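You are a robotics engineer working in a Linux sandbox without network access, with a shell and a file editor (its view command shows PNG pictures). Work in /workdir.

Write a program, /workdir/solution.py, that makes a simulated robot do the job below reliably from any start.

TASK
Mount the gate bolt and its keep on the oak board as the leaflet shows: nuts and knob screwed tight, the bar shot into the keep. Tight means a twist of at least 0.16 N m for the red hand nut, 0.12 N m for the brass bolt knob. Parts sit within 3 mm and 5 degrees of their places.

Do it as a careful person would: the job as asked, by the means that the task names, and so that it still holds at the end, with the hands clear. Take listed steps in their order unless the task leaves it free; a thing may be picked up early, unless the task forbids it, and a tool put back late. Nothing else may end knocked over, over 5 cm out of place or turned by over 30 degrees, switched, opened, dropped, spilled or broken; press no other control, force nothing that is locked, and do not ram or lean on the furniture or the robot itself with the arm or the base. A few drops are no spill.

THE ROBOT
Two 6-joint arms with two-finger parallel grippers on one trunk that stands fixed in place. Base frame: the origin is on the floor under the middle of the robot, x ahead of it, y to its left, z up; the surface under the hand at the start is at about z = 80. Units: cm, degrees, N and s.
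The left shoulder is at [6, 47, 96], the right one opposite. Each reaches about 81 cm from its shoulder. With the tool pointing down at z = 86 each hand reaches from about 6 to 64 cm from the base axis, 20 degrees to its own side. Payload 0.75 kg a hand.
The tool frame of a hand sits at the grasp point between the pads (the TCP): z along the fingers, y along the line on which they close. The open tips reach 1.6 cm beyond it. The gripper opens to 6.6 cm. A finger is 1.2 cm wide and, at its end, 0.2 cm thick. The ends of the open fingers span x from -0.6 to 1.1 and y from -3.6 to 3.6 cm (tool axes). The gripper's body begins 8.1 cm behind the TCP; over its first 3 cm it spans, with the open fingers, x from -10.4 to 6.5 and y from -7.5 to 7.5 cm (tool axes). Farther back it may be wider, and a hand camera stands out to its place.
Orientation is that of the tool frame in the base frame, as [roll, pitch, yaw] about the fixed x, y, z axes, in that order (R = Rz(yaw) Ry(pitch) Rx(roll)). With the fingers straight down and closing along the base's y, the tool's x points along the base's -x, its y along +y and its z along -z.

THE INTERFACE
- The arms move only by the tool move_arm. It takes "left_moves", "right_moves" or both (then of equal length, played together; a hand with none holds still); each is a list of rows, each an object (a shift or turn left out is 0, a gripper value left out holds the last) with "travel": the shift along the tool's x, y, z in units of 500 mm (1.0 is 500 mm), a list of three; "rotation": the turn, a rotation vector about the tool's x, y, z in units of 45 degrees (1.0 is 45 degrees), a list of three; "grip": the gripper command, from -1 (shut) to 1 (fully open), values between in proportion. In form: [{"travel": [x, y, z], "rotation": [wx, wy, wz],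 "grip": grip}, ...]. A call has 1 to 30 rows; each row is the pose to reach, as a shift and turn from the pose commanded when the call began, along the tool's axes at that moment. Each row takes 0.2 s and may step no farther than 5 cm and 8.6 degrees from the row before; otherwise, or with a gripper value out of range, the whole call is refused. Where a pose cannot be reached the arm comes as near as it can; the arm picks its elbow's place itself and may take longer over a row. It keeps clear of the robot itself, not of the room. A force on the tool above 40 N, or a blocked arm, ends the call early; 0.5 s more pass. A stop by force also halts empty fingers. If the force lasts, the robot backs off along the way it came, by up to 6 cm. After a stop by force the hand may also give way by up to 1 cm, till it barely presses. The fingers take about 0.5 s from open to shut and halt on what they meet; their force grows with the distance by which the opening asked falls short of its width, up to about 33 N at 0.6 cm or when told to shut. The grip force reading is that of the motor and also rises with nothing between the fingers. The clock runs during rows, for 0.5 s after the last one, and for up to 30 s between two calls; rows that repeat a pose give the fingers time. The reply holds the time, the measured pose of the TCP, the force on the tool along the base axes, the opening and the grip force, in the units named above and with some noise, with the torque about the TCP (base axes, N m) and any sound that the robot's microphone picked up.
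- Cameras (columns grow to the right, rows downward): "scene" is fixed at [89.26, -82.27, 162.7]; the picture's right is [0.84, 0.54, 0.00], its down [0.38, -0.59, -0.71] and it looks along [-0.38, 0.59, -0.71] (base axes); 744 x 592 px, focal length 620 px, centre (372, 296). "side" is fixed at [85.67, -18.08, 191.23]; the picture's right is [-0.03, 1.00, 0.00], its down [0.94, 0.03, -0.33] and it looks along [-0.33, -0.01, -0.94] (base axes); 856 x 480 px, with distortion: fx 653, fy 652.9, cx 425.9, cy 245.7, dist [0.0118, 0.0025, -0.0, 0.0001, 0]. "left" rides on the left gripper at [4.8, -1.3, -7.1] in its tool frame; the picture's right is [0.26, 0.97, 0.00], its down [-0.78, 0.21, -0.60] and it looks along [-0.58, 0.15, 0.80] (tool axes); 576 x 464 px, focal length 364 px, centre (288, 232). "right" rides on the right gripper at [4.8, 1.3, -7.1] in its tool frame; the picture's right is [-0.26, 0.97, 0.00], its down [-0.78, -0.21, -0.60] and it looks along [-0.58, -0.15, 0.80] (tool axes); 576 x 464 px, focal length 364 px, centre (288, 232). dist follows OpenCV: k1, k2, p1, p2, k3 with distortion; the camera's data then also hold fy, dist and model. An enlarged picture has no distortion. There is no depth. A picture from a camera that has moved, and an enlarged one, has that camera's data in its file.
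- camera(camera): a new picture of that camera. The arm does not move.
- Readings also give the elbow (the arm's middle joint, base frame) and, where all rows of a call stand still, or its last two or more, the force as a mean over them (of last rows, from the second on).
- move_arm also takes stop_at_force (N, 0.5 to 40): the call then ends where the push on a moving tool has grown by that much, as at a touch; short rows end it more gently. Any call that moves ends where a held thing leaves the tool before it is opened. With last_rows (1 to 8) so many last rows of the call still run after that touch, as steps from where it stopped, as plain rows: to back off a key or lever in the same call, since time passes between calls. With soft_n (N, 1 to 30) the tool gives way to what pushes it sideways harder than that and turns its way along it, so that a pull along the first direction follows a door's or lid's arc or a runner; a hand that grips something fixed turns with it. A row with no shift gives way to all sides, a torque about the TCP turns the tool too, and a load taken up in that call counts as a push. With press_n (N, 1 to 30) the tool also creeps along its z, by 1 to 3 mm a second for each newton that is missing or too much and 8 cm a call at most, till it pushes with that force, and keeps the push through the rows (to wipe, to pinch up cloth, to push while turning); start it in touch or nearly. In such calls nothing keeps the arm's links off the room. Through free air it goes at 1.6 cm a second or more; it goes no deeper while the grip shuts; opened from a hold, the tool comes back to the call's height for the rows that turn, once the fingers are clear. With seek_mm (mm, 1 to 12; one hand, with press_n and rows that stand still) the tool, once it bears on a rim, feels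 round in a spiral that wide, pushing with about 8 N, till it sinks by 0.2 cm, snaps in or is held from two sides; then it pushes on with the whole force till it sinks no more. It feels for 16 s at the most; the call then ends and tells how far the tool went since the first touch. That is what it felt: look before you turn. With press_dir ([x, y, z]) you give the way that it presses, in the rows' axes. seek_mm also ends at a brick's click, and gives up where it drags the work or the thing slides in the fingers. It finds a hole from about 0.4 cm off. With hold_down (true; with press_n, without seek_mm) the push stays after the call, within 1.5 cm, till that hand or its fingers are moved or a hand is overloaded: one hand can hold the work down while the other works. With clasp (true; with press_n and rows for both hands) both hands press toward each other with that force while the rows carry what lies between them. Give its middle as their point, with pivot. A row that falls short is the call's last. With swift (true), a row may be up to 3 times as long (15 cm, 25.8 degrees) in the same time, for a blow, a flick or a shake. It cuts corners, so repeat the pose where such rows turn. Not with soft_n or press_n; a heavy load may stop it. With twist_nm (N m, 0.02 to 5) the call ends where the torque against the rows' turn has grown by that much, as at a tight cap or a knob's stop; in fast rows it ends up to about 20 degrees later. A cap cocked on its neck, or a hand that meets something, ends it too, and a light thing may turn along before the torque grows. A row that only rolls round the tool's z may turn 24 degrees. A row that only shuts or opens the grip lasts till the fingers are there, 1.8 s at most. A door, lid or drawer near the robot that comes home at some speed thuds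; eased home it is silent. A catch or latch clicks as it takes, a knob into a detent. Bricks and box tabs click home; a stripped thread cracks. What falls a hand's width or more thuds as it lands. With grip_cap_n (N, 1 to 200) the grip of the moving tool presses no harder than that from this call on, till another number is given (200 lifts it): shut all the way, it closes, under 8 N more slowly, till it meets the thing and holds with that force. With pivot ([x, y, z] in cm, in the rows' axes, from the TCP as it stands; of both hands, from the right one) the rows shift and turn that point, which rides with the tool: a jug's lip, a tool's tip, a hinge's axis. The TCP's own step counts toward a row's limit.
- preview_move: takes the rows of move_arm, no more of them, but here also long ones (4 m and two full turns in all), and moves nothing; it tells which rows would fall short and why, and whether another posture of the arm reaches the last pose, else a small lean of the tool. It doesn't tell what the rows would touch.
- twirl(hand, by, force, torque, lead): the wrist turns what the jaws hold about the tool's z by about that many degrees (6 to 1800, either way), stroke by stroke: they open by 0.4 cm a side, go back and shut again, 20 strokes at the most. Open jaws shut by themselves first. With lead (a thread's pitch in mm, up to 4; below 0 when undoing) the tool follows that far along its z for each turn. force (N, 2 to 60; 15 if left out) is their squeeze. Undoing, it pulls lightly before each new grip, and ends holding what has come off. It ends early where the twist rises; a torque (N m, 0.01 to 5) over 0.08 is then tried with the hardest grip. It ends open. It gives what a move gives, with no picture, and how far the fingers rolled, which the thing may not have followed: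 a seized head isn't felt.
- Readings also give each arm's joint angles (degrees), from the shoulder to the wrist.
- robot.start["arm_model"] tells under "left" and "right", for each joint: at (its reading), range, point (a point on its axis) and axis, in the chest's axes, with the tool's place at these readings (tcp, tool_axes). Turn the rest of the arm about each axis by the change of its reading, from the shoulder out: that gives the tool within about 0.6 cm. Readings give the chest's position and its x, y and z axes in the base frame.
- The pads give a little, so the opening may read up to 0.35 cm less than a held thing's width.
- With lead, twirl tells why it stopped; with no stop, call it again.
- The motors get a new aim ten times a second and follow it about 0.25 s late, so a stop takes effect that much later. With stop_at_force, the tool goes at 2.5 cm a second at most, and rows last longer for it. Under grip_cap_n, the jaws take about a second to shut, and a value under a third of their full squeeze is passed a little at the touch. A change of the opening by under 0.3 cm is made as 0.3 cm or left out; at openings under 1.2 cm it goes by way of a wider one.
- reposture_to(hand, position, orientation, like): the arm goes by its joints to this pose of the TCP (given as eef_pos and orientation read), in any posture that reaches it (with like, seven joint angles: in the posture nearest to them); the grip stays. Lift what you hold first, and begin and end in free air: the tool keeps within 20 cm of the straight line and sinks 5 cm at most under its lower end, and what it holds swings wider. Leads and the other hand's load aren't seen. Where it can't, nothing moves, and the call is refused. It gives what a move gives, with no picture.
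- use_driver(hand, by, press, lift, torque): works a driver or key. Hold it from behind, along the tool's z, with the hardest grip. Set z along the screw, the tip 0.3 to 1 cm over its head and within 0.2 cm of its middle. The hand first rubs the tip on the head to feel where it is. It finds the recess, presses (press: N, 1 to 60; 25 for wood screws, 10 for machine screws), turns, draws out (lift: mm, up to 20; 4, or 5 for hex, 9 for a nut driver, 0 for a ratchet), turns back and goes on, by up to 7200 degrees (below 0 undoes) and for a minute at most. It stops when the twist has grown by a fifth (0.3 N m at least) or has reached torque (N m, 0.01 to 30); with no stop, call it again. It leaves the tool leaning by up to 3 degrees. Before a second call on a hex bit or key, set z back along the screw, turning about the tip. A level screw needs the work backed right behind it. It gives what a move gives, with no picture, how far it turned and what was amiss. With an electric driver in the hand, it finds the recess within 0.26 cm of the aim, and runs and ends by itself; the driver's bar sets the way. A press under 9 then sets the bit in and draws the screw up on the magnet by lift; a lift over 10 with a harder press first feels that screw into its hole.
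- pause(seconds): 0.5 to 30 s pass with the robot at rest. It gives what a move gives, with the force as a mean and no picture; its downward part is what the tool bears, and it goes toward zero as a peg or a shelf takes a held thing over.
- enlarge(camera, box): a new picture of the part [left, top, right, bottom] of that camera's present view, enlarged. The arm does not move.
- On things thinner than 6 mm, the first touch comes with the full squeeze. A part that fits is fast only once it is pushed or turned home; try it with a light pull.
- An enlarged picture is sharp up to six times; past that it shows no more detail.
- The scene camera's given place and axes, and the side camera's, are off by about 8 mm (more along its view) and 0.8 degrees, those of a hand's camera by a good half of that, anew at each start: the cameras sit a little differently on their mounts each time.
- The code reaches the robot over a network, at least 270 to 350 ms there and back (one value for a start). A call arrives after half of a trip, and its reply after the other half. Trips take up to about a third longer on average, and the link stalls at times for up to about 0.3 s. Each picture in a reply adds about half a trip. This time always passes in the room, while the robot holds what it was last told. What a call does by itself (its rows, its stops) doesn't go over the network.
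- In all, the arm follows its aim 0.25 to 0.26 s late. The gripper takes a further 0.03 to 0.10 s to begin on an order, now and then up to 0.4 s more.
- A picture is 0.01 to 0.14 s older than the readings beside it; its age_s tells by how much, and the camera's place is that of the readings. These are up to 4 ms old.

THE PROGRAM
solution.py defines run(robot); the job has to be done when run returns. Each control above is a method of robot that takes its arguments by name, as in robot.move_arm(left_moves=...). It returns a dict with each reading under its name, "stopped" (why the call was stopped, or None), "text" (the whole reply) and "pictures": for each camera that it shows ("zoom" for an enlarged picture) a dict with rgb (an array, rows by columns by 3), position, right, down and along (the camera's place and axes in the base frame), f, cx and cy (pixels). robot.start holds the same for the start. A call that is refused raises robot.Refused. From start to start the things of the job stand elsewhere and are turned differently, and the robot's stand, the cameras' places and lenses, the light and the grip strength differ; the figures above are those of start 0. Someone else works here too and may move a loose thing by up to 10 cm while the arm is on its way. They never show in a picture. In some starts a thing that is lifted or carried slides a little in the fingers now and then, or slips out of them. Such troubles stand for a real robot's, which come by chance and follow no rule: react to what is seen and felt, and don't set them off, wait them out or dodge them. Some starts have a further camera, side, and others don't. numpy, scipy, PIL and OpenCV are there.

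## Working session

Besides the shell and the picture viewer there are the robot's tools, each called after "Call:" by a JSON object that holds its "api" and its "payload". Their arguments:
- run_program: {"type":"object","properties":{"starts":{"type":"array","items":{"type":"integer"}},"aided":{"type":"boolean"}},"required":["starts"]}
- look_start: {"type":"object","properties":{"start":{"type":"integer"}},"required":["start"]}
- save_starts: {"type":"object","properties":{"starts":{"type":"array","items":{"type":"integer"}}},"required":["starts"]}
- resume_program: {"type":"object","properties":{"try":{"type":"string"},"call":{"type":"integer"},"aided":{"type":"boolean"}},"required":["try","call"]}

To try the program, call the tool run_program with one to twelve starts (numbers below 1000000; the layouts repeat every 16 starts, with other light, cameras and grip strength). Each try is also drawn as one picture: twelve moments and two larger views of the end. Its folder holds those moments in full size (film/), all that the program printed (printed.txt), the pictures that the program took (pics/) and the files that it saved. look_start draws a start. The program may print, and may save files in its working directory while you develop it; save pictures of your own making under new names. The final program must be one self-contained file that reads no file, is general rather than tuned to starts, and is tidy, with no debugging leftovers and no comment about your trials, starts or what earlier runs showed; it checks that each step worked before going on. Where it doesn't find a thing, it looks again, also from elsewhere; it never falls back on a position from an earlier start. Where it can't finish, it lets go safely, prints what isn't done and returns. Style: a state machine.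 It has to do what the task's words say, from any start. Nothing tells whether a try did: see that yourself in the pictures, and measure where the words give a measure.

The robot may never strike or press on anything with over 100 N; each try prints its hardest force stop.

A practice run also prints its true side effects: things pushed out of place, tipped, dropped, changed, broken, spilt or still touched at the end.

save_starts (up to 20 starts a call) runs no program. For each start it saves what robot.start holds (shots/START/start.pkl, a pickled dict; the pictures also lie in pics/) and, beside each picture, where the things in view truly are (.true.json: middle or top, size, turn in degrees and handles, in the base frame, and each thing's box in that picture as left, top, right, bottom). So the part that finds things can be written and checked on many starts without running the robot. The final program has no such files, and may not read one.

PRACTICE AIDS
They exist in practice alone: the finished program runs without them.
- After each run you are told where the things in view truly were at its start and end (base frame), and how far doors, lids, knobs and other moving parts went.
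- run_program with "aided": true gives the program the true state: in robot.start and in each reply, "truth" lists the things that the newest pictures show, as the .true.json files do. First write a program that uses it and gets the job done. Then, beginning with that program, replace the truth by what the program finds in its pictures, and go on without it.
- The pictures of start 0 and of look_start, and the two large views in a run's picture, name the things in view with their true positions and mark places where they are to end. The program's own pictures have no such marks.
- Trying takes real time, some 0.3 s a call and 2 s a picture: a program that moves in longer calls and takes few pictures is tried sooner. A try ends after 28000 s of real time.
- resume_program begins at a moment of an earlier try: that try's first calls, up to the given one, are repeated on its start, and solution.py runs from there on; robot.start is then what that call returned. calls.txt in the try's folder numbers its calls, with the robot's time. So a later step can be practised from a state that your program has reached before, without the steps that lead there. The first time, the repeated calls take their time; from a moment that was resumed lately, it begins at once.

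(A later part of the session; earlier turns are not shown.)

Call:
{"api": "run_program", "payload": {"starts": [32,33,37,39], "aided": true}}

```text
start 32: the program ran to its end; ended at 1191 s after 565 calls; force stops 0; side effects: gb nut0 is still touched; picture: runs/025_start32/film.png
truly, at the start (base frame, cm): bolt plate middle [40.2, 26.5, 82.7], turned -90.0 degrees; bolt keep middle [30.4, 26.0, 81.9], turned 18.0 degrees; square steel bar middle [50.3, 22.1, 80.6], turned -74.0 degrees; red hand nut middle [32.4, 15.9, 82.3], turned 136.0 degrees; red hand nut middle [37.8, -1.9, 81.4], turned -179.0 degrees; red hand nut middle [43.6, 11.9, 82.3], turned 64.0 degrees; brass bolt knob middle [50.4, 9.4, 81.2], turned 22.0 degrees; oak sample board middle [40.0, -15.0, 82.4], turned -90.0 degrees; gate bolt parts board middle [37.2, 17.5, 80.9], turned -90.0 degrees; twenty-two millimetre spanner middle [53.8, -3.9, 80.4], turned -88.0 degrees; blue padlock shackle middle [62.5, 22.5, 80.6], slid to 0.95 (shut 0.0, open 0.9); blue padlock middle [66.3, 24.2, 80.9], turned -65.0 degrees; small padlock shackle middle [69.6, -13.2, 85.2], slid to 0.8 (shut 0.0, open 0.8); twenty-four millimetre spanner middle [54.6, -31.5, 80.5], turned 91.0 degrees; blue padlock key middle [68.2, 25.1, 80.9], turned -65.0 degrees; small padlock middle [69.6, -13.2, 81.6], turned 145.0 degrees
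truly, at the end (base frame, cm): bolt plate middle [38.5, -13.8, 84.6], turned 81.0 degrees; bolt keep middle [37.1, -22.3, 84.6], turned -99.0 degrees; square steel bar middle [50.3, 22.1, 80.6], turned -74.0 degrees; red hand nut middle [35.3, -21.8, 86.9], turned -54.0 degrees; red hand nut middle [40.6, -13.1, 85.3], turned 72.0 degrees; red hand nut middle [36.4, -14.4, 85.3], turned -87.0 degrees; brass bolt knob middle [50.4, 9.4, 81.2], turned 22.0 degrees; oak sample board middle [38.2, -15.7, 82.4], turned -99.0 degrees; twenty-four millimetre spanner middle [54.6, -31.5, 80.5], turned 91.0 degrees; twenty-two millimetre spanner middle [53.8, -3.9, 80.4], turned -88.0 degrees; gate bolt leaflet middle [37.7, -52.7, 93.3], turned -93.0 degrees; small padlock shackle middle [69.6, -13.2, 85.2], slid to 0.8 (shut 0.0, open 0.8); small padlock middle [69.6, -13.2, 81.6], turned 145.0 degrees; large lock nut middle [57.0, -50.5, 81.3], turned -90.0 degrees; big padlock shackle middle [71.2, -38.4, 86.2], slid to 1.05 (shut 0.0, open 1.1); big padlock middle [71.3, -38.5, 81.9], turned -82.0 degrees
truly, parts that move: blue padlock shackle slides from 0 (shut) to 9 (open) mm: 9.5 at the start, 9.5 to 9.5 on the way, 9.5 at the end; small padlock shackle slides from 0 (shut) to 8 (open) mm: 8 at the start, 8 to 8 on the way, 8 at the end; big padlock shackle slides from 0 (shut) to 11 (open) mm: 10.5 at the start, 10.5 to 10.5 on the way, 10.5 at the end; vice jaw slides from 0 (shut) to 80 (open) mm: -0 at the start, -0 to -0 on the way, -0 at the end
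[443] nut 3, seat: the nut does not go on
[565] nut 3, seat: the nut does not go on
end 1190s todo 3

start 33: the program ran to its end; ended at 1508 s after 684 calls; force stops 0; side effects: gb bolt is still touched; gb plate is still touched; picture: runs/025_start33/film.png
truly, at the start (base frame, cm): bolt plate middle [36.4, 18.7, 82.7], turned -153.0 degrees; bolt keep middle [41.5, -8.7, 81.5], turned 2.0 degrees; square steel bar middle [27.0, 12.5, 82.3], turned -90.0 degrees; red hand nut middle [32.4, 4.6, 82.3], turned 17.0 degrees; red hand nut middle [20.4, -3.4, 81.4], turned 113.0 degrees; red hand nut middle [29.7, -4.8, 82.3], turned -20.0 degrees; brass bolt knob middle [27.0, -15.6, 81.2], turned -15.0 degrees; gate bolt parts board middle [32.0, 5.5, 80.9], turned -90.0 degrees; oak sample board middle [35.0, -25.0, 82.4], turned -90.0 degrees; twenty-two millimetre spanner middle [48.8, -13.9, 80.4], turned -88.0 degrees; blue padlock shackle middle [57.5, 12.5, 80.6], slid to 0.95 (shut 0.0, open 0.9); blue padlock middle [61.3, 14.2, 80.9], turned -65.0 degrees; blue padlock key middle [63.2, 15.1, 80.9], turned -65.0 degrees; twenty-four millimetre spanner middle [49.6, -41.5, 80.5], turned 91.0 degrees; small padlock shackle middle [64.6, -23.2, 85.2], slid to 0.8 (shut 0.0, open 0.8); small padlock middle [64.6, -23.2, 81.6], turned 145.0 degrees
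truly, at the end (base frame, cm): bolt plate middle [33.9, -23.4, 84.6], turned 94.0 degrees; bolt keep middle [34.5, -32.1, 84.6], turned -87.0 degrees; square steel bar middle [33.5, -17.8, 84.6], turned 94.0 degrees; red hand nut middle [32.5, -32.3, 85.3], turned 142.0 degrees; red hand nut middle [32.0, -24.6, 85.3], turned -64.0 degrees; red hand nut middle [35.9, -22.3, 85.3], turned 116.0 degrees; brass bolt knob middle [27.0, -15.6, 81.2], turned -15.0 degrees; oak sample board middle [34.1, -25.5, 82.4], turned -87.0 degrees; twenty-two millimetre spanner middle [48.8, -13.9, 80.4], turned -88.0 degrees; gate bolt parts board middle [32.0, 5.5, 80.9], turned -90.0 degrees; twenty-four millimetre spanner middle [49.6, -41.5, 80.5], turned 91.0 degrees; small padlock shackle middle [64.6, -23.2, 85.2], slid to 0.8 (shut 0.0, open 0.8); small padlock middle [64.6, -23.2, 81.6], turned 145.0 degrees; blue padlock shackle middle [57.5, 12.5, 80.6], slid to 0.95 (shut 0.0, open 0.9); seventeen millimetre spanner middle [72.1, -14.3, 80.3], turned -109.0 degrees; blue padlock middle [61.3, 14.2, 80.9], turned -65.0 degrees
truly, parts that move: blue padlock shackle slides from 0 (shut) to 9 (open) mm: 9.5 at the start, 9.5 to 9.5 on the way, 9.5 at the end; small padlock shackle slides from 0 (shut) to 8 (open) mm: 8 at the start, 8 to 8 on the way, 8 at the end; big padlock shackle slides from 0 (shut) to 11 (open) mm: 10.5 at the start, 10.5 to 10.5 on the way, 10.5 at the end; vice jaw slides from 0 (shut) to 80 (open) mm: -0 at the start, -0 to -0 on the way, -0 at the end; vice screw bar turns from 0 (shut) to 200 (open) degrees: -0 at the start, -0 to -0 on the way, -0 at the end
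[268] nut 2, seat: a move of the right arm was refused: row 1 steps farther than a row can; nothing moved
[413] nut 3, pick: the nut is not where it was
[592] bar, insert: the oak board is not where it was
[683] bar, insert: the oak board is not where it was
end 1507s todo 2

start 37: the program ran to its end; ended at 1197 s after 555 calls; force stops 0; side effects: gb nut2 is still touched; picture: runs/025_start37/film.png
truly, at the start (base frame, cm): bolt plate middle [43.9, 12.3, 82.4], turned 60.0 degrees; bolt keep middle [41.5, -11.0, 81.9], turned 129.0 degrees; square steel bar middle [28.3, 9.3, 81.6], turned -71.0 degrees; red hand nut middle [42.0, -2.0, 82.3], turned -90.0 degrees; red hand nut middle [49.8, -11.5, 81.4], turned -163.0 degrees; red hand nut middle [49.0, -5.1, 81.4], turned -46.0 degrees; brass bolt knob middle [27.5, -20.4, 81.2], turned 170.0 degrees; gate bolt parts board middle [37.0, 0.5, 80.9], turned -90.0 degrees; oak sample board middle [40.0, -30.0, 82.4], turned -90.0 degrees; twenty-two millimetre spanner middle [53.8, -18.9, 80.4], turned -88.0 degrees; twenty-four millimetre spanner middle [54.6, -46.5, 80.5], turned 91.0 degrees; blue padlock shackle middle [62.5, 7.5, 80.6], slid to 0.95 (shut 0.0, open 0.9); small padlock shackle middle [69.6, -28.2, 85.2], slid to 0.8 (shut 0.0, open 0.8); blue padlock middle [66.3, 9.2, 80.9], turned -65.0 degrees; small padlock middle [69.6, -28.2, 81.6], turned 145.0 degrees; blue padlock key middle [68.2, 10.1, 80.9], turned -65.0 degrees
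truly, at the end (base frame, cm): bolt plate middle [39.1, -27.6, 84.6], turned -98.0 degrees; bolt keep middle [37.9, -36.1, 84.6], turned 83.0 degrees; square steel bar middle [28.3, 9.3, 81.6], turned -71.0 degrees; red hand nut middle [36.9, -28.3, 85.3], turned -87.0 degrees; red hand nut middle [41.1, -26.8, 85.3], turned -124.0 degrees; red hand nut middle [35.3, -36.0, 86.7], turned 16.0 degrees; brass bolt knob middle [27.5, -20.4, 81.2], turned 170.0 degrees; oak sample board middle [38.8, -29.5, 82.4], turned -97.0 degrees; twenty-four millimetre spanner middle [54.6, -46.5, 80.5], turned 91.0 degrees; twenty-two millimetre spanner middle [53.8, -18.9, 80.4], turned -88.0 degrees; gate bolt leaflet middle [36.5, -68.5, 93.3], turned -90.0 degrees; small padlock shackle middle [69.6, -28.2, 85.2], slid to 0.8 (shut 0.0, open 0.8); small padlock middle [69.6, -28.2, 81.6], turned 145.0 degrees; gate bolt parts board middle [36.9, 0.4, 80.9], turned -90.0 degrees; large lock nut middle [57.0, -65.5, 81.3], turned -90.0 degrees; big padlock shackle middle [71.3, -53.4, 86.2], slid to 1.05 (shut 0.0, open 1.1)
truly, parts that move: blue padlock shackle slides from 0 (shut) to 9 (open) mm: 9.5 at the start, 9.5 to 9.5 on the way, 9.5 at the end; small padlock shackle slides from 0 (shut) to 8 (open) mm: 8 at the start, 8 to 8 on the way, 8 at the end; vice jaw slides from 0 (shut) to 80 (open) mm: -0 at the start, -0 to -0 on the way, -0 at the end; vice screw bar turns from 0 (shut) to 200 (open) degrees: -0 at the start, -0 to -0 on the way, -0 at the end; big padlock shackle slides from 0 (shut) to 11 (open) mm: 10.5 at the start, 10.5 to 10.5 on the way, 10.5 at the end
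[408] nut 3, seat: the nut does not go on
[555] nut 3, seat: the nut does not go on
end 1197s todo 3

start 39: the program ran to its end; ended at 806 s after 381 calls; force stops 0; side effects: gb board was pushed out of place; gb nut1 is still touched; picture: runs/025_start39/film.png
truly, at the start (base frame, cm): bolt plate middle [35.0, 29.5, 82.7], turned -90.0 degrees; bolt keep middle [23.6, 8.0, 81.9], turned 7.0 degrees; square steel bar middle [25.2, 35.8, 81.5], turned -109.0 degrees; red hand nut middle [34.6, 17.3, 82.3], turned -102.0 degrees; red hand nut middle [47.6, 30.1, 81.4], turned -139.0 degrees; red hand nut middle [43.7, 23.4, 81.4], turned -146.0 degrees; brass bolt knob middle [22.8, -1.8, 81.2], turned -64.0 degrees; oak sample board middle [35.0, -10.0, 82.4], turned -90.0 degrees; gate bolt parts board middle [32.0, 20.5, 80.9], turned -90.0 degrees; twenty-two millimetre spanner middle [48.8, 1.1, 80.4], turned -88.0 degrees; blue padlock shackle middle [57.5, 27.5, 80.6], slid to 0.95 (shut 0.0, open 0.9); twenty-four millimetre spanner middle [49.6, -26.5, 80.5], turned 91.0 degrees; blue padlock middle [61.3, 29.2, 80.9], turned -65.0 degrees; small padlock shackle middle [64.6, -8.2, 85.2], slid to 0.8 (shut 0.0, open 0.8); vice jaw middle [57.0, 67.0, 87.0], slid to -0.0 (shut 0.0, open 8.0); blue padlock key middle [63.2, 30.1, 80.9], turned -65.0 degrees
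truly, at the end (base frame, cm): bolt plate middle [44.5, -10.4, 85.0], turned 90.0 degrees; bolt keep middle [44.4, -1.7, 85.0], turned 90.0 degrees; square steel bar middle [25.2, 35.8, 81.5], turned -109.0 degrees; red hand nut middle [42.4, -11.3, 85.5], turned 51.0 degrees; red hand nut middle [43.5, -12.7, 88.2], turned -50.0 degrees; red hand nut middle [46.3, -9.3, 86.5], turned 55.0 degrees; brass bolt knob middle [22.8, -1.8, 81.2], turned -64.0 degrees; oak sample board middle [44.7, -8.3, 82.8], turned 90.0 degrees; twenty-two millimetre spanner middle [49.2, 1.3, 80.4], turned -87.0 degrees; twenty-four millimetre spanner middle [50.6, -26.3, 80.5], turned 85.0 degrees; small padlock shackle middle [64.6, -8.2, 85.2], slid to 0.8 (shut 0.0, open 0.8); small padlock middle [64.6, -8.2, 81.6], turned 145.0 degrees; big padlock shackle middle [66.3, -33.4, 86.2], slid to 1.05 (shut 0.0, open 1.1); big padlock middle [66.3, -33.5, 81.9], turned -82.0 degrees; seventeen millimetre spanner middle [72.1, 0.7, 80.3], turned -109.0 degrees; large lock nut middle [52.0, -45.5, 81.3], turned -90.0 degrees
truly, parts that move: blue padlock shackle slides from 0 (shut) to 9 (open) mm: 9.5 at the start, 9.5 to 9.5 on the way, 9.5 at the end; small padlock shackle slides from 0 (shut) to 8 (open) mm: 8 at the start, 8 to 8 on the way, 8 at the end; vice jaw slides from 0 (shut) to 80 (open) mm: -0 at the start, -0 to -0 on the way, -0 at the end; big padlock shackle slides from 0 (shut) to 11 (open) mm: 10.5 at the start, 10.5 to 10.5 on the way, 10.5 at the end
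[279] nut 2, seat: the oak board is not where it was
[381] nut 2, seat: the oak board is not where it was
end 805s todo 4
```

```bash
cd /workdir; sed -n '/===== SEAT nut 1/,/RECOVER/p' runs/025_start39/trace.txt | grep  "wind\|sight_oak\|STOP\|PRINT\|TIGHTEN\|refit" | cut -c1-150 | tail -32
```

```text
[137 265s] sight_oak share 0.68 d[ 0.07 -0.09  0.1 ] [-0.83  0.44  0.14] [35.74 -9.62 83.38] z[ 0.01 -0.01  1.  ] yaw-89.4
[150 293s] wind False 325 twist 0.023 q5 163
[154 299s] sight_oak share 0.67 d[0.01 0.06 0.04] [ 2.38 -0.49 -0.47] [35.76 -9.68 83.42] z[-0.03 -0.    1.  ] yaw-89.8
[154 299s] refit nut 1 share 0.78 d[ 0.04  0.09 -0.07] [-1.79 -0.13 -0.  ] [-3.11  2.09  0.84] z[-0.    0.03  1.  ] yaw0.0
[159 318s] wind False 325 twist 0.002 q5 162
[163 324s] sight_oak share 0.65 d[ 0.01 -0.02 -0.05] [-1.07  0.13  0.11] [35.74 -9.69 83.37] z[-0.01 -0.    1.  ] yaw-89.7
[163 324s] refit nut 1 share 0.82 d[-0.   -0.    0.13] [ 0.38 -0.03 -0.  ] [-3.11  2.09  0.88] z[-0.    0.02  1.  ] yaw0.0
[168 343s] wind False 330 twist 0.009 q5 161
[172 349s] sight_oak share 0.66 d[-0.    0.02  0.03] [ 0.84 -0.04 -0.05] [35.76 -9.68 83.4 ] z[-0.03 -0.    1.  ] yaw-89.8
[172 349s] refit nut 1 share 0.80 d[ 0.    0.   -0.06] [-0.6 -0.1 -0. ] [-3.11  2.09  0.72] z[-0.    0.04  1.  ] yaw0.0
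[176 367s] wind False 330 twist -0.014 q5 162
[180 373s] sight_oak share 0.66 d[-0.   -0.01 -0.01] [-0.68  0.05  0.06] [35.75 -9.68 83.38] z[-0.01 -0.    1.  ] yaw-89.7
[180 373s] refit nut 1 share 0.82 d[0.01 0.   0.07] [ 0.48 -0.1   0.  ] [-3.11  2.09  0.69] z[-0.01  0.03  1.  ] yaw0.0
[184 389s] wind False 330 twist 0.092 q5 162
[188 396s] sight_oak share 0.66 d[ 0.06 -0.01  0.  ] [ 0.69 -0.05 -0.07] [35.74 -9.74 83.38] z[-0.03 -0.    1.  ] yaw-89.8
[188 396s] refit nut 1 share 0.80 d[-0.01 -0.   -0.06] [-0.42 -0.01  0.  ] [-3.12  2.09  0.54] z[-0.01  0.03  1.  ] yaw0.0
[192 415s] wind False 330 twist 0.008 q5 162
[196 422s] sight_oak share 0.66 d[-0.01 -0.02  0.02] [ 0.03  0.07 -0.01] [35.72 -9.73 83.41] z[-0.03 -0.    1.  ] yaw-89.8
[196 422s] refit nut 1 share 0.81 d[0.   0.   0.01] [-0.08 -0.13  0.  ] [-3.12  2.09  0.45] z[-0.01  0.04  1.  ] yaw0.0
[200 439s] STOP stopped in row 18 (right hand): the torque grew by the amount asked; the commanded pose is now the measured one
[200 439s] wind True 330 twist -0.177 q5 134
[200 439s] ===== TIGHTEN nut 1 cpu 45
[204 445s] sight_oak share 0.66 d[ 0.01  0.   -0.01] [ 0.06 -0.04  0.  ] [35.72 -9.74 83.4 ] z[-0.03 -0.    1.  ] yaw-89.8
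[204 445s] refit nut 1 share 0.80 d[-0.   -0.01 -0.1 ] [-0.09  0.02  0.  ] [-3.12  2.08  0.36] z[-0.01  0.04  1.  ] yaw0.0
[211 456s] PRINT nut 1: done
[249 534s] sight_oak share 0.62 d[-0.11  0.   -0.12] [-0.4  -0.91  0.61] [35.73 -9.64 83.28] z[-0.02  0.01  1.  ] yaw-89.2
[263 558s] sight_oak share 0.64 d[-0.18  0.03  0.04] [0.08 0.16 0.09] [35.71 -9.59 83.32] z[-0.02  0.01  1.  ] yaw-89.4
[279 584s] sight_oak share 0.13 d[ 0.31 -0.85  1.01] [-0.82 -0.89 -3.01] [35.68 -9.64 83.32] z[-0.02  0.01  1.  ] yaw-89.7
[279 584s] PRINT nut 2, seat: the oak board is not where it was
```

View /workdir/runs/025_start39/film.png

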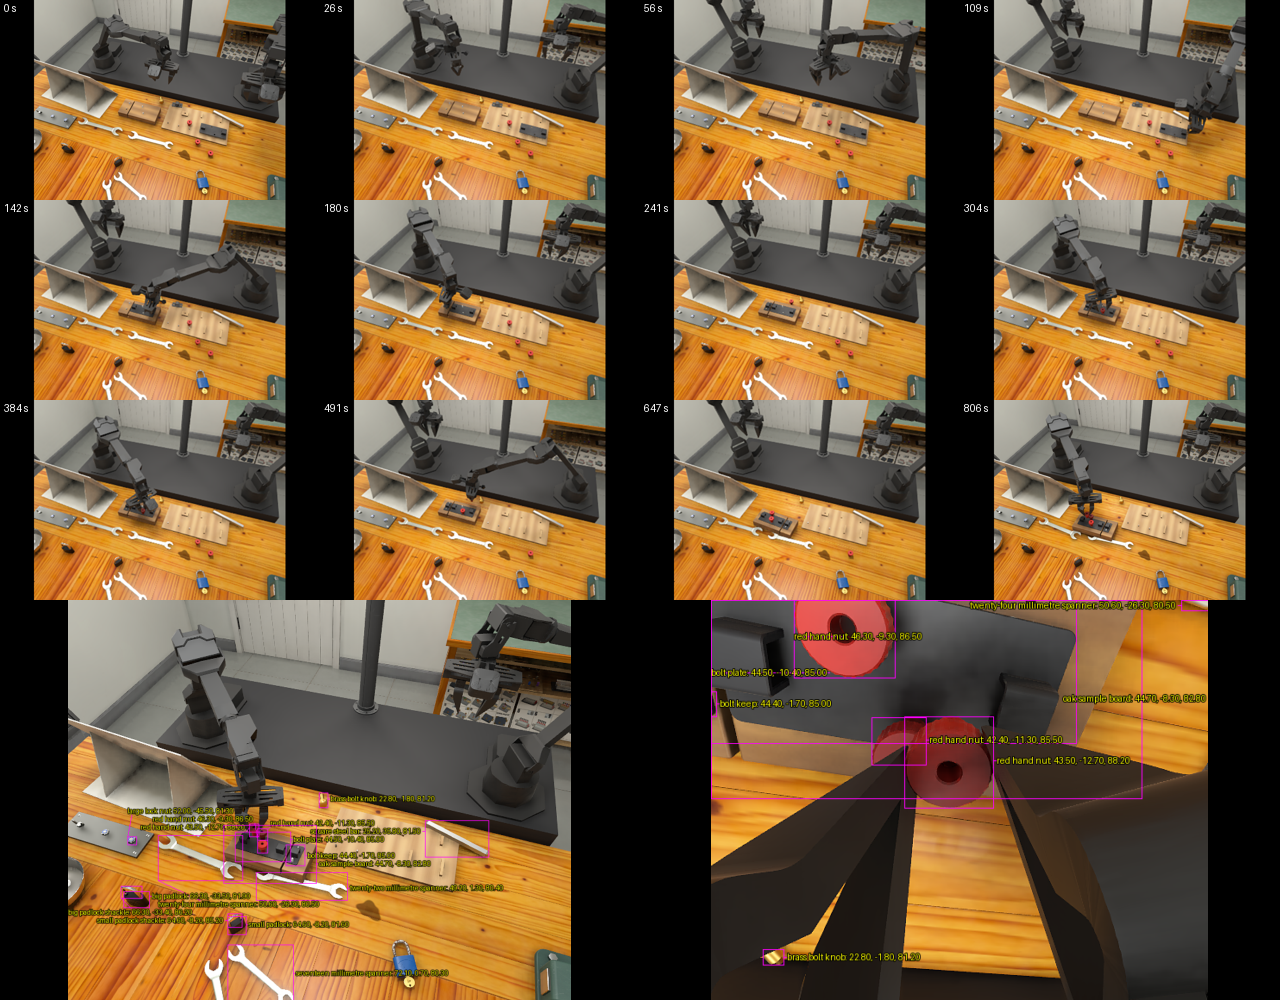

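```bash
cd /workdir; ls; ls dev dev/src; wc -l dev/src/*; cat solution.py; ls runs | tail -20
```

```text
dev
pics
runs
shots
solution.py
start0
dev:
__pycache__
arm0.py
base0.py
bench
build.sh
data.py
dev.py
ed.py
expl.py
geo.py
kin.py
lay.py
lead.py
mont.py
ov.py
pics.py
rec.py
sfm.py
sfm2.py
shape.py
shapefit.py
sol.py
src
viz.py

dev/src:
10_geo.py
20_shape.py
30_arm.py
40_calib.py
50_find.py
60_plan.py
70_hands.py
80_job.py
   151 dev/src/10_geo.py
   347 dev/src/20_shape.py
   249 dev/src/30_arm.py
    89 dev/src/40_calib.py
   324 dev/src/50_find.py
   342 dev/src/60_plan.py
   215 dev/src/70_hands.py
   403 dev/src/80_job.py
  2120 total
import sys;sys.path.insert(0,'/workdir/dev')
from dev import *
run=runner(until=lambda job:job.setbacks>=2,limit=2200)
017_start39
017_start44
018_start32
019_start32
020_start32
021_start32
022_start32
022_start39
023_start32
023_start33
023_start37
023_start39
024_start32
024_start33
024_start37
024_start39
025_start32
025_start33
025_start37
025_start39
```

```bash
cd /workdir; cat dev/src/80_job.py
```

```text
# ---------------------------------------------------------------- the job

class State(Enum):
    CALIBRATE = auto()
    SURVEY = auto()
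    PLAN = auto()
    PICK = auto()
    RELAY = auto()
    HAND_OVER = auto()
    SEAT = auto()
    CHECK = auto()
    SCREW = auto()
    TIGHTEN = auto()
    INSERT = auto()
    SHOOT = auto()
    INSPECT = auto()
    RECOVER = auto()
    GIVE_UP = auto()
    DONE = auto()


def around(xy, radius, heights):
    return np.array([[xy[0] + x, xy[1] + y, z] for x in (-radius, radius) for y in (-radius, radius) for z in heights])


class Job:
    """Each state is a method of the same name that returns the next state."""

    SETBACKS = 7  # allowed for each step
    RUNNING_GRIP = 22.0

    def __init__(self, robot):
        self.bench = Bench()
        self.hands = Hands(robot, self.bench)
        self.state, self.todo, self.step = State.CALIBRATE, list(STEPS), STEPS[0]
        self.arm = self.choice = None
        self.surveys = self.setbacks = self.plans = self.strokes = self.inspections = 0

    def advance(self):
        try:
            self.state = getattr(self, self.state.name.lower())()
        except Setback as setback:
            print(f"{self.step.name}, {self.state.name.lower()}: {setback}")
            self.setbacks += 1
            self.state = State.RECOVER if self.setbacks <= self.SETBACKS else State.GIVE_UP

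    def planner(self, step=None):
        return Planner(self.bench, self.hands.arms, step or self.step)

    def finish_step(self):
        print(f"{self.step.name}: done")
        self.todo.remove(self.step)
        self.setbacks = self.plans = self.strokes = 0
        return State.PLAN

    def marks(self):
        """Points on the oak board that show where the present part has to go."""
        kind, place = self.step.kind, self.step.place
        if kind is BAR:
            return around((REAR_GUIDE + 0.5, 0), 1.0, (SHEET, GUIDE_TOP))
        if kind is KNOB:
            return around(self.bench.mounted["bar"].T[:2, 3], 0.6, [BAR_Z + 0.65])
        studs = {PLATE: STUDS[:2], KEEP: [STUDS[2], (KEEP_X, 2)], NUT: [place[:2, 3]]}[kind]
        return np.vstack([around(xy, 0.35, (SHEET, STUD_TOP)) for xy in studs])

    def calibrate(self):
        return self.survey(calibrate=True)

    def survey(self, calibrate=False):
        calibrate = calibrate or any(arm.mount is arm.given_mount for arm in self.hands.arms)
        self.surveys += 1
        views, matches = self.hands.look_round(self.surveys - 1, calibrate)
        if matches < 40:
            raise Setback("too little of the table is seen to check the arms against")
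        missed = self.bench.survey(views, [step.kind for step in self.todo if step.name not in self.bench.mounted])
        if OAK in missed:
            raise Setback("the oak board is not found")
        return State.PLAN

    def plan(self):
        if not self.todo:
            return State.INSPECT
        self.step, self.plans = self.todo[0], self.plans + 1
        if self.plans > 12:
            self.plans = 0
            raise Setback("no headway")
        if self.step.name in self.bench.mounted:
            return State.SHOOT if self.step.kind is BAR else State.SCREW
        things = [thing for thing in self.bench.loose if thing.kind is self.step.kind]
        self.choice = self.planner().fetch(things)
        if not self.choice:
            raise Setback(f"the {self.step.kind.name} is {'out of reach' if things else 'not found'}")
        self.arm = self.choice.arm
        return State.PICK

    def pick(self):
        arm, pick, thing, kind = self.arm, self.choice, self.choice.thing, self.step.kind
        self.hands.park(self.hands.other(arm))
        self.hands.travel(arm, thing.T @ pick.T @ shift(0, 0, -HOVER))
        view, planned = arm.look(thing.corners, 2.5), thing.T @ pick.T
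        ground = shift(*thing.middle[:2], max(TABLE, thing.corners[:, 2].min() - 0.4))
        T, share = identify(kind, [thing.T] + [ground @ rest for rest in kind.rests if kind is NUT], [view])
        if share < 0.85 * kind.sure:
            raise Setback(f"the {kind.name} is not where it was")
        thing.T = levelled(kind, alike(kind, T, thing.T))
        change = difference(thing.T @ pick.T @ shift(PAD), planned @ shift(PAD))
        if np.linalg.norm(change[:3]) > 1.2 or np.linalg.norm(change[3:]) > 7:
            return State.PLAN
        arm.jaws(pick.grip.opening)
        self.hands.grasp(arm, thing, pick, view, lying=True)
        self.bench.loose.remove(thing)
        arm.slide_to(shift(0, 0, HOVER / 2) @ arm.T, 0.8)
        self.hands.sight_held(arm)
        if pick.spot is not None:
            return State.RELAY
        return State.HAND_OVER if pick.grip.use == GIVE else State.INSERT if kind is BAR else State.SEAT

    def relay(self):
        self.hands.set_down(self.arm, self.choice.spot)
        return State.PLAN

    def hand_over(self):
        giver, taker, kind = self.arm, self.hands.other(self.arm), self.step.kind
        _, meeting = self.planner().meeting(giver, inv(giver.held.T), giver.grip.opening)
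        if not meeting:
            raise Setback("the hands cannot meet")
        place, take = meeting
        self.hands.travel(giver, place @ inv(giver.held.T))
        self.hands.sight_held(giver)
        thing = Thing(kind, giver.T @ giver.held.T)
        self.hands.travel(taker, thing.T @ take.T @ shift(0, 0, -HOVER))
        view = taker.look(thing.corners, 2.0)
        T, share = examine(kind, thing.T, [view])
        if share < 0.7 * kind.sure:
            raise Setback(f"the {kind.name} is not seen in the other hand")
        thing.T = alike(kind, T, thing.T)
        if kind is BAR and hole_depth(thing.T, [view]) < UNSEEN:
            raise Setback("the bar's hole is on another face")
        taker.jaws(take.grip.opening)
        self.hands.grasp(taker, thing, take, view, lying=False)
        self.hands.let_go(giver, 1.8, HOVER)
        self.hands.park(giver)
        self.hands.sight_held(taker)
        self.arm = taker
        return State.INSERT if kind is BAR else State.SEAT

    def place_of(self, step):
        """Where a part belongs on the oak board, as the parts under it really lie."""
        return shift(*self.bench.mounted["bar"].T[:2, 3], step.place[2, 3]) if step.kind is KNOB else step.place

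    def seat(self):
        arm, step, bench, hands = self.arm, self.step, self.bench, self.hands
        if step.thread:
            G = inv(arm.held.T)
            start = self.planner().arc(arm, GRIPS[step.kind][0])[0]
            spin = turn((start - angle_about(Z, GRIPS[step.kind][0].T[:3, 0], G[:3, 0]) - 3) * Z)
        else:
            spin = self.planner().mounting(arm, inv(arm.held.T), arm.grip.opening)[1]
        for _ in range(4):
            T = bench.oak.T @ self.place_of(step) @ spin @ inv(arm.held.T)
            hands.travel(arm, hands.vantage(arm, T, apply(bench.oak.T, self.marks())))
            views = hands.sight_oak(arm, self.marks())
            if step.kind is KNOB:
                bench.refit("bar", views, (0.3, 0.05, 0.01, 0.01, 0.01, 0.2), CLOSE_SPANS)
            hands.sight_marks(views, self.marks())
            arm.slide_to(bench.oak.T @ self.place_of(step) @ shift(0, 0, step.entry + 1.1) @ spin @ inv(arm.held.T))
            hands.sight_held(arm)
            hands.sight_marks([hands.cover_load(arm, arm.look(apply(bench.oak.T, self.marks())))], self.marks())
            goal = bench.oak.T @ self.place_of(step) @ spin
            if hands.lower(arm, goal, step.entry, step.entry - step.thread if step.thread else 0.5):
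                break
        else:
            raise Setback(f"the {step.kind.name} does not go on")
        if step.thread:
            bench.mounted[step.name] = Thing(step.kind, self.place_of(step) @ shift(0, 0, step.thread))
            return State.SCREW
        arm.slide_to(shift(0, 0, -0.15) @ goal @ inv(arm.held.T), 0.3, learn=False)
        if step.kind is PLATE:
            self.make_room(arm)
        hands.let_go(arm, 1.0)
        return State.CHECK

    def check(self):
        """Looks whether the plate or the keep lies flat on its studs."""
        step, bench = self.step, self.bench
        part = bench.mounted[step.name] = Thing(step.kind, step.place)
        try:
            views = self.hands.sight_oak(self.arm, part.corners, step.name)
            self.hands.sight_marks(views, self.marks(), step.name)
            share = bench.refit(step.name, views, (0.3, 0.3, 0.5, 3, 3, 2), CLOSE_SPANS)
        finally:
            del bench.mounted[step.name]
        off = difference(part.T, step.place)
        if share < 0.8 * step.kind.sure or np.linalg.norm(off[:3]) > 0.45 or np.linalg.norm(off[3:]) > 5:
            raise Setback(f"the {step.kind.name} does not lie in its place")
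        bench.mounted[step.name] = Thing(step.kind, step.place)
        return self.finish_step()

    def make_room(self, arm):
        """Draws the oak board a little away from the leaflet if a hand could hardly turn the keep's nut there."""
        oak, was = self.bench.oak, self.bench.oak.T
        for distance in (0, 1.5, 2.0, 2.5):
            oak.T = was @ shift(-distance, 0, 0)
            first, last = self.planner(STEPS[4]).arc(self.hands.arms[0], GRIPS[NUT][0])
            if first - last >= 150:
                break
        if distance:
            arm.slide_to(shift(oak.T[:3, 3] - was[:3, 3]) @ arm.T, 0.3, learn=False)

    def regrip(self, spin, force):
        """Takes hold of the part that is being screwed, at that spin of the hand; returns the part's pose."""
        arm, step, bench, hands, grip = self.arm, self.step, self.bench, self.hands, GRIPS[self.step.kind][0]
        part = bench.mounted[step.name]

        def place():
            return bench.oak.T @ shift(part.T[:3, 3]) @ turn(spin * Z)

        far = np.linalg.norm(arm.miss(place() @ grip.T, PAD)[:3]) > 1.5
        arm.held = None
        arm.jaws(grip.opening)
        if far:
            hands.travel(arm, place() @ grip.T @ shift(0, 0, -3))
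        else:
            arm.roll(arm.joints_for(place() @ grip.T)[5] - arm.q[5])
        views = hands.sight_oak(arm, part.corners, step.name)
        if bench.refit(step.name, views, (0.1, 0.1, 0.3, 0.5, 0.5, 0.01), CLOSE_SPANS[1:]) < 0.8 * step.kind.sure:
            del bench.mounted[step.name]
            raise Setback(f"the {step.kind.name} is not on its thread")
        hands.close_in(arm, place() @ grip.T, grip, force)
        return place()

    def screw(self):
        step, arm = self.step, self.arm
        if not arm.held:
            arcs = [(self.planner().arc(a, GRIPS[step.kind][0]), a) for a in self.hands.arms]
            arm = self.arm = max(arcs, key=lambda found: found[0][0] - found[0][1] + 60 * (found[1] is arm))[1]
            self.hands.park(self.hands.other(arm))
        first, last = self.planner().arc(arm, GRIPS[step.kind][0])
        if first - last < 30:
            raise Setback("there is no room to turn the hand")
        if arm.held:
            arm.jaws(0, self.RUNNING_GRIP)
            T = arm.T @ arm.held.T
            T, press = pose(swing(T[:3, 2], Z) @ T[:3, :3], T[:3, 3]), 0.25
            arm.held = None
        else:
            T, press = self.regrip(first, self.RUNNING_GRIP), 0.15
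        self.strokes += (first - last) / 360
        if self.strokes > step.thread / PITCH + 5:
            self.strokes = 0
            raise Setback(f"the {step.kind.name} does not get tight")
        tight = self.hands.wind(arm, T, first - last - 5, press)
        part = self.bench.mounted[step.name]
        part.T = shift(0, 0, 0 if tight else -PITCH * (first - last) / 360) @ part.T
        return State.TIGHTEN if tight else State.SCREW

    def tighten(self):
        step, arm = self.step, self.arm
        first, last = self.planner().arc(arm, GRIPS[step.kind][0])
        T, turned = self.regrip(first, 200), 0
        while arm.twist < step.torque:
            turned += 2.5 if arm.twist > 0.06 else 5
            if turned > min(45, first - last):
                return State.SCREW
            arm.follow([arm.joints_for(T @ shift(0, 0, -0.35) @ turn(-turned * Z) @ GRIPS[step.kind][0].T)], False)
        height = self.bench.mounted[step.name].T[2, 3] - step.place[2, 3]
        self.hands.let_go(arm)
        if height > 0.3:
            raise Setback(f"the {step.kind.name} is tight but stands {height:.1f} cm too high")
        return self.finish_step()

    def channel(self, x, lift=0.06):
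        """The bar's pose in the guides with its middle at x on the oak board."""
        return self.bench.on_oak("bolt plate").T @ shift(x - PLATE_X, 0, BAR_Z + lift)

    def bar_x(self, arm):
        return (inv(self.bench.oak.T) @ arm.T @ arm.held.T)[0, 3]

    def push(self, arm, end, stride):
        """Slides the held bar on to that x, watching the board; false if the board goes along instead."""
        while end - self.bar_x(arm) > 0.15:
            x, was = self.bar_x(arm), self.bench.oak.T
            T = self.channel(min(end, x + stride)) @ inv(arm.held.T)
            arm.slide_to(T, 0.35)
            arm.trim(T, PAD, was[:3, 0])
            self.hands.sight_oak(arm, self.marks(), "bar")
            if (inv(was) @ self.bench.oak.T)[0, 3] > 0.4:
                return False
        return True

    def insert(self):
        arm, bench, hands = self.arm, self.bench, self.hands
        hands.travel(arm, shift(0, 0, 2.5) @ self.channel(BAR_START - 0.5) @ inv(arm.held.T))
        hands.sight_oak(arm, self.marks())
        nose = 8.5 * X
        for aside in ((0, 0), (0, 0.15), (0, -0.12), (0.15, 0), (-0.15, 0), None):
            if aside is None:
                raise Setback("the bar does not go into the guide")
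            hands.sight_held(arm)
            arm.slide_to(self.channel(BAR_START - 0.3, 0.15) @ inv(arm.held.T), 0.8)
            hands.sight_oak(arm, self.marks())
            hands.sight_held(arm)
            T = self.channel(BAR_START + 0.2) @ shift(0, *aside) @ inv(arm.held.T)
            arm.settle(T, apply(arm.held.T, nose), bench.oak.T[:3, 0], 0.04, 0.2)
            was = bench.oak.T
            arm.slide_to(shift(1.5 * was[:3, 0]) @ T, 0.2)
            hands.sight_oak(arm, self.marks())
            if self.bar_x(arm) + 8.5 > REAR_GUIDE + 0.55:
                break
            arm.slide_to(T, 0.5)
        end = self.planner().farthest(arm, inv(arm.held.T), arm.grip.width, self.bar_x(arm))
        if not self.push(arm, end, 3.0):
            arm.slide_to(self.channel(BAR_START - 0.5) @ inv(arm.held.T), 0.5)
            raise Setback("the bar sticks in the guide")
        bench.mounted["bar"] = Thing(BAR, shift(self.bar_x(arm), 0, BAR_Z))
        hands.let_go(arm)
        return State.SHOOT

    def sight_bar(self, arm):
        bar = self.bench.mounted["bar"]
        views = self.hands.sight_oak(arm, apply(bar.T, [[-8.5, 0, 0], [1, 0, 0]]), "bar")
        if self.bench.refit("bar", views, (0.5, 0.1, 0.1, 0.1, 2, 1), (0.8,) + CLOSE_SPANS) < 0.8 * BAR.sure:
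            del self.bench.mounted["bar"]
            raise Setback("the bar is not in the guides")
        return bar.T[0, 3]

    def shoot(self):
        bench, hands, bar = self.bench, self.hands, self.bench.mounted["bar"]
        self.strokes += 1
        if self.strokes > 7:
            self.strokes = 0
            raise Setback("the bar does not go home")
        x = bar.T[0, 3]
        pick = self.planner().pushing(BAR_ENDS, x) if x < BAR_X - 3.5 else None
        pick = pick or self.planner().pushing(BAR_NUDGES, x)
        if not pick:
            raise Setback("the bar's end is out of reach")
        arm, grip = pick.arm, pick.grip
        self.arm = arm
        hands.park(hands.other(arm))
        hands.travel(arm, bench.on_oak("bar").T @ grip.T @ shift(0, 0, -3.5))
        if self.sight_bar(arm) < BAR_X - 0.12:
            T = bench.on_oak("bar").T
            arm.jaws(grip.opening)
            if grip.width:
                hands.close_in(arm, T @ grip.T, grip)
                arm.held, arm.grip = Thing(BAR, inv(arm.T) @ T), grip
                self.push(arm, self.planner().farthest(arm, inv(arm.held.T), grip.width, bar.T[0, 3]), 2.2)
                bar.T = shift(self.bar_x(arm), 0, BAR_Z)
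                hands.let_go(arm)
            else:
                P = placed(grip.T, hand_balls(0.0, arm.sign, FINE))
                slack = -8.5 - P[np.abs(P[:, 2]) < 0.55, 0].max()
                arm.slide_to(T @ shift(slack - 0.5, 0, 0) @ grip.T, 0.8)
                arm.settle(T @ shift(slack - 0.4, 0, 0) @ grip.T, PAD, T[:3, 0], 0.08)
                arm.slide_to(self.channel(BAR_X + slack, 0) @ grip.T, 0.25)
                bar.T = shift((inv(bench.oak.T) @ arm.T @ inv(grip.T))[0, 3] - slack, 0, BAR_Z)
                arm.slide_to(shift(-0.5 * T[:3, 0]) @ arm.T)
                arm.jaws(arm.WIDEST)
                hands.back_off(arm, 3.5)
            self.sight_bar(arm)
        return self.finish_step() if bar.T[0, 3] > BAR_X - 0.18 else State.SHOOT

    def inspect(self):
        for arm in self.hands.arms:
            self.hands.park(arm)
        return State.DONE

    def free_hands(self):
        """Gets both hands clear of the work, and sets down what they hold."""
        for arm in self.hands.arms:
            holding = arm.held and self.step.name not in self.bench.mounted and arm.width > 0.5
            if not holding:
                self.hands.let_go(arm, 1.0 * (arm.opening < 0.1), 4.0 * (arm.T[2, 3] < TABLE + 20))
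        for arm in self.hands.arms:
            if arm.held:
                self.hands.park(self.hands.other(arm))
                arm.slide_to(shift(0, 0, 2) @ arm.T)
                thing, grip = Thing(arm.held.kind, arm.T @ arm.held.T), replace(arm.grip, T=inv(arm.held.T))
                pick = self.planner().relay(thing, [Pick(arm, thing, np.eye(4), grip)], self.hands.room(arm), False)[1]
                self.hands.set_down(arm, pick.spot)

    def recover(self):
        self.free_hands()
        return State.SURVEY

    def give_up(self):
        try:
            self.free_hands()
            for arm in self.hands.arms:
                self.hands.park(arm)
        except Setback as setback:
            print(f"could not clear the hands: {setback}")
        print("not done:", ", ".join(step.name for step in self.todo))
        return State.DONE


def run(robot):
    job = Job(robot)
    while job.state is not State.DONE:
        job.advance()
```

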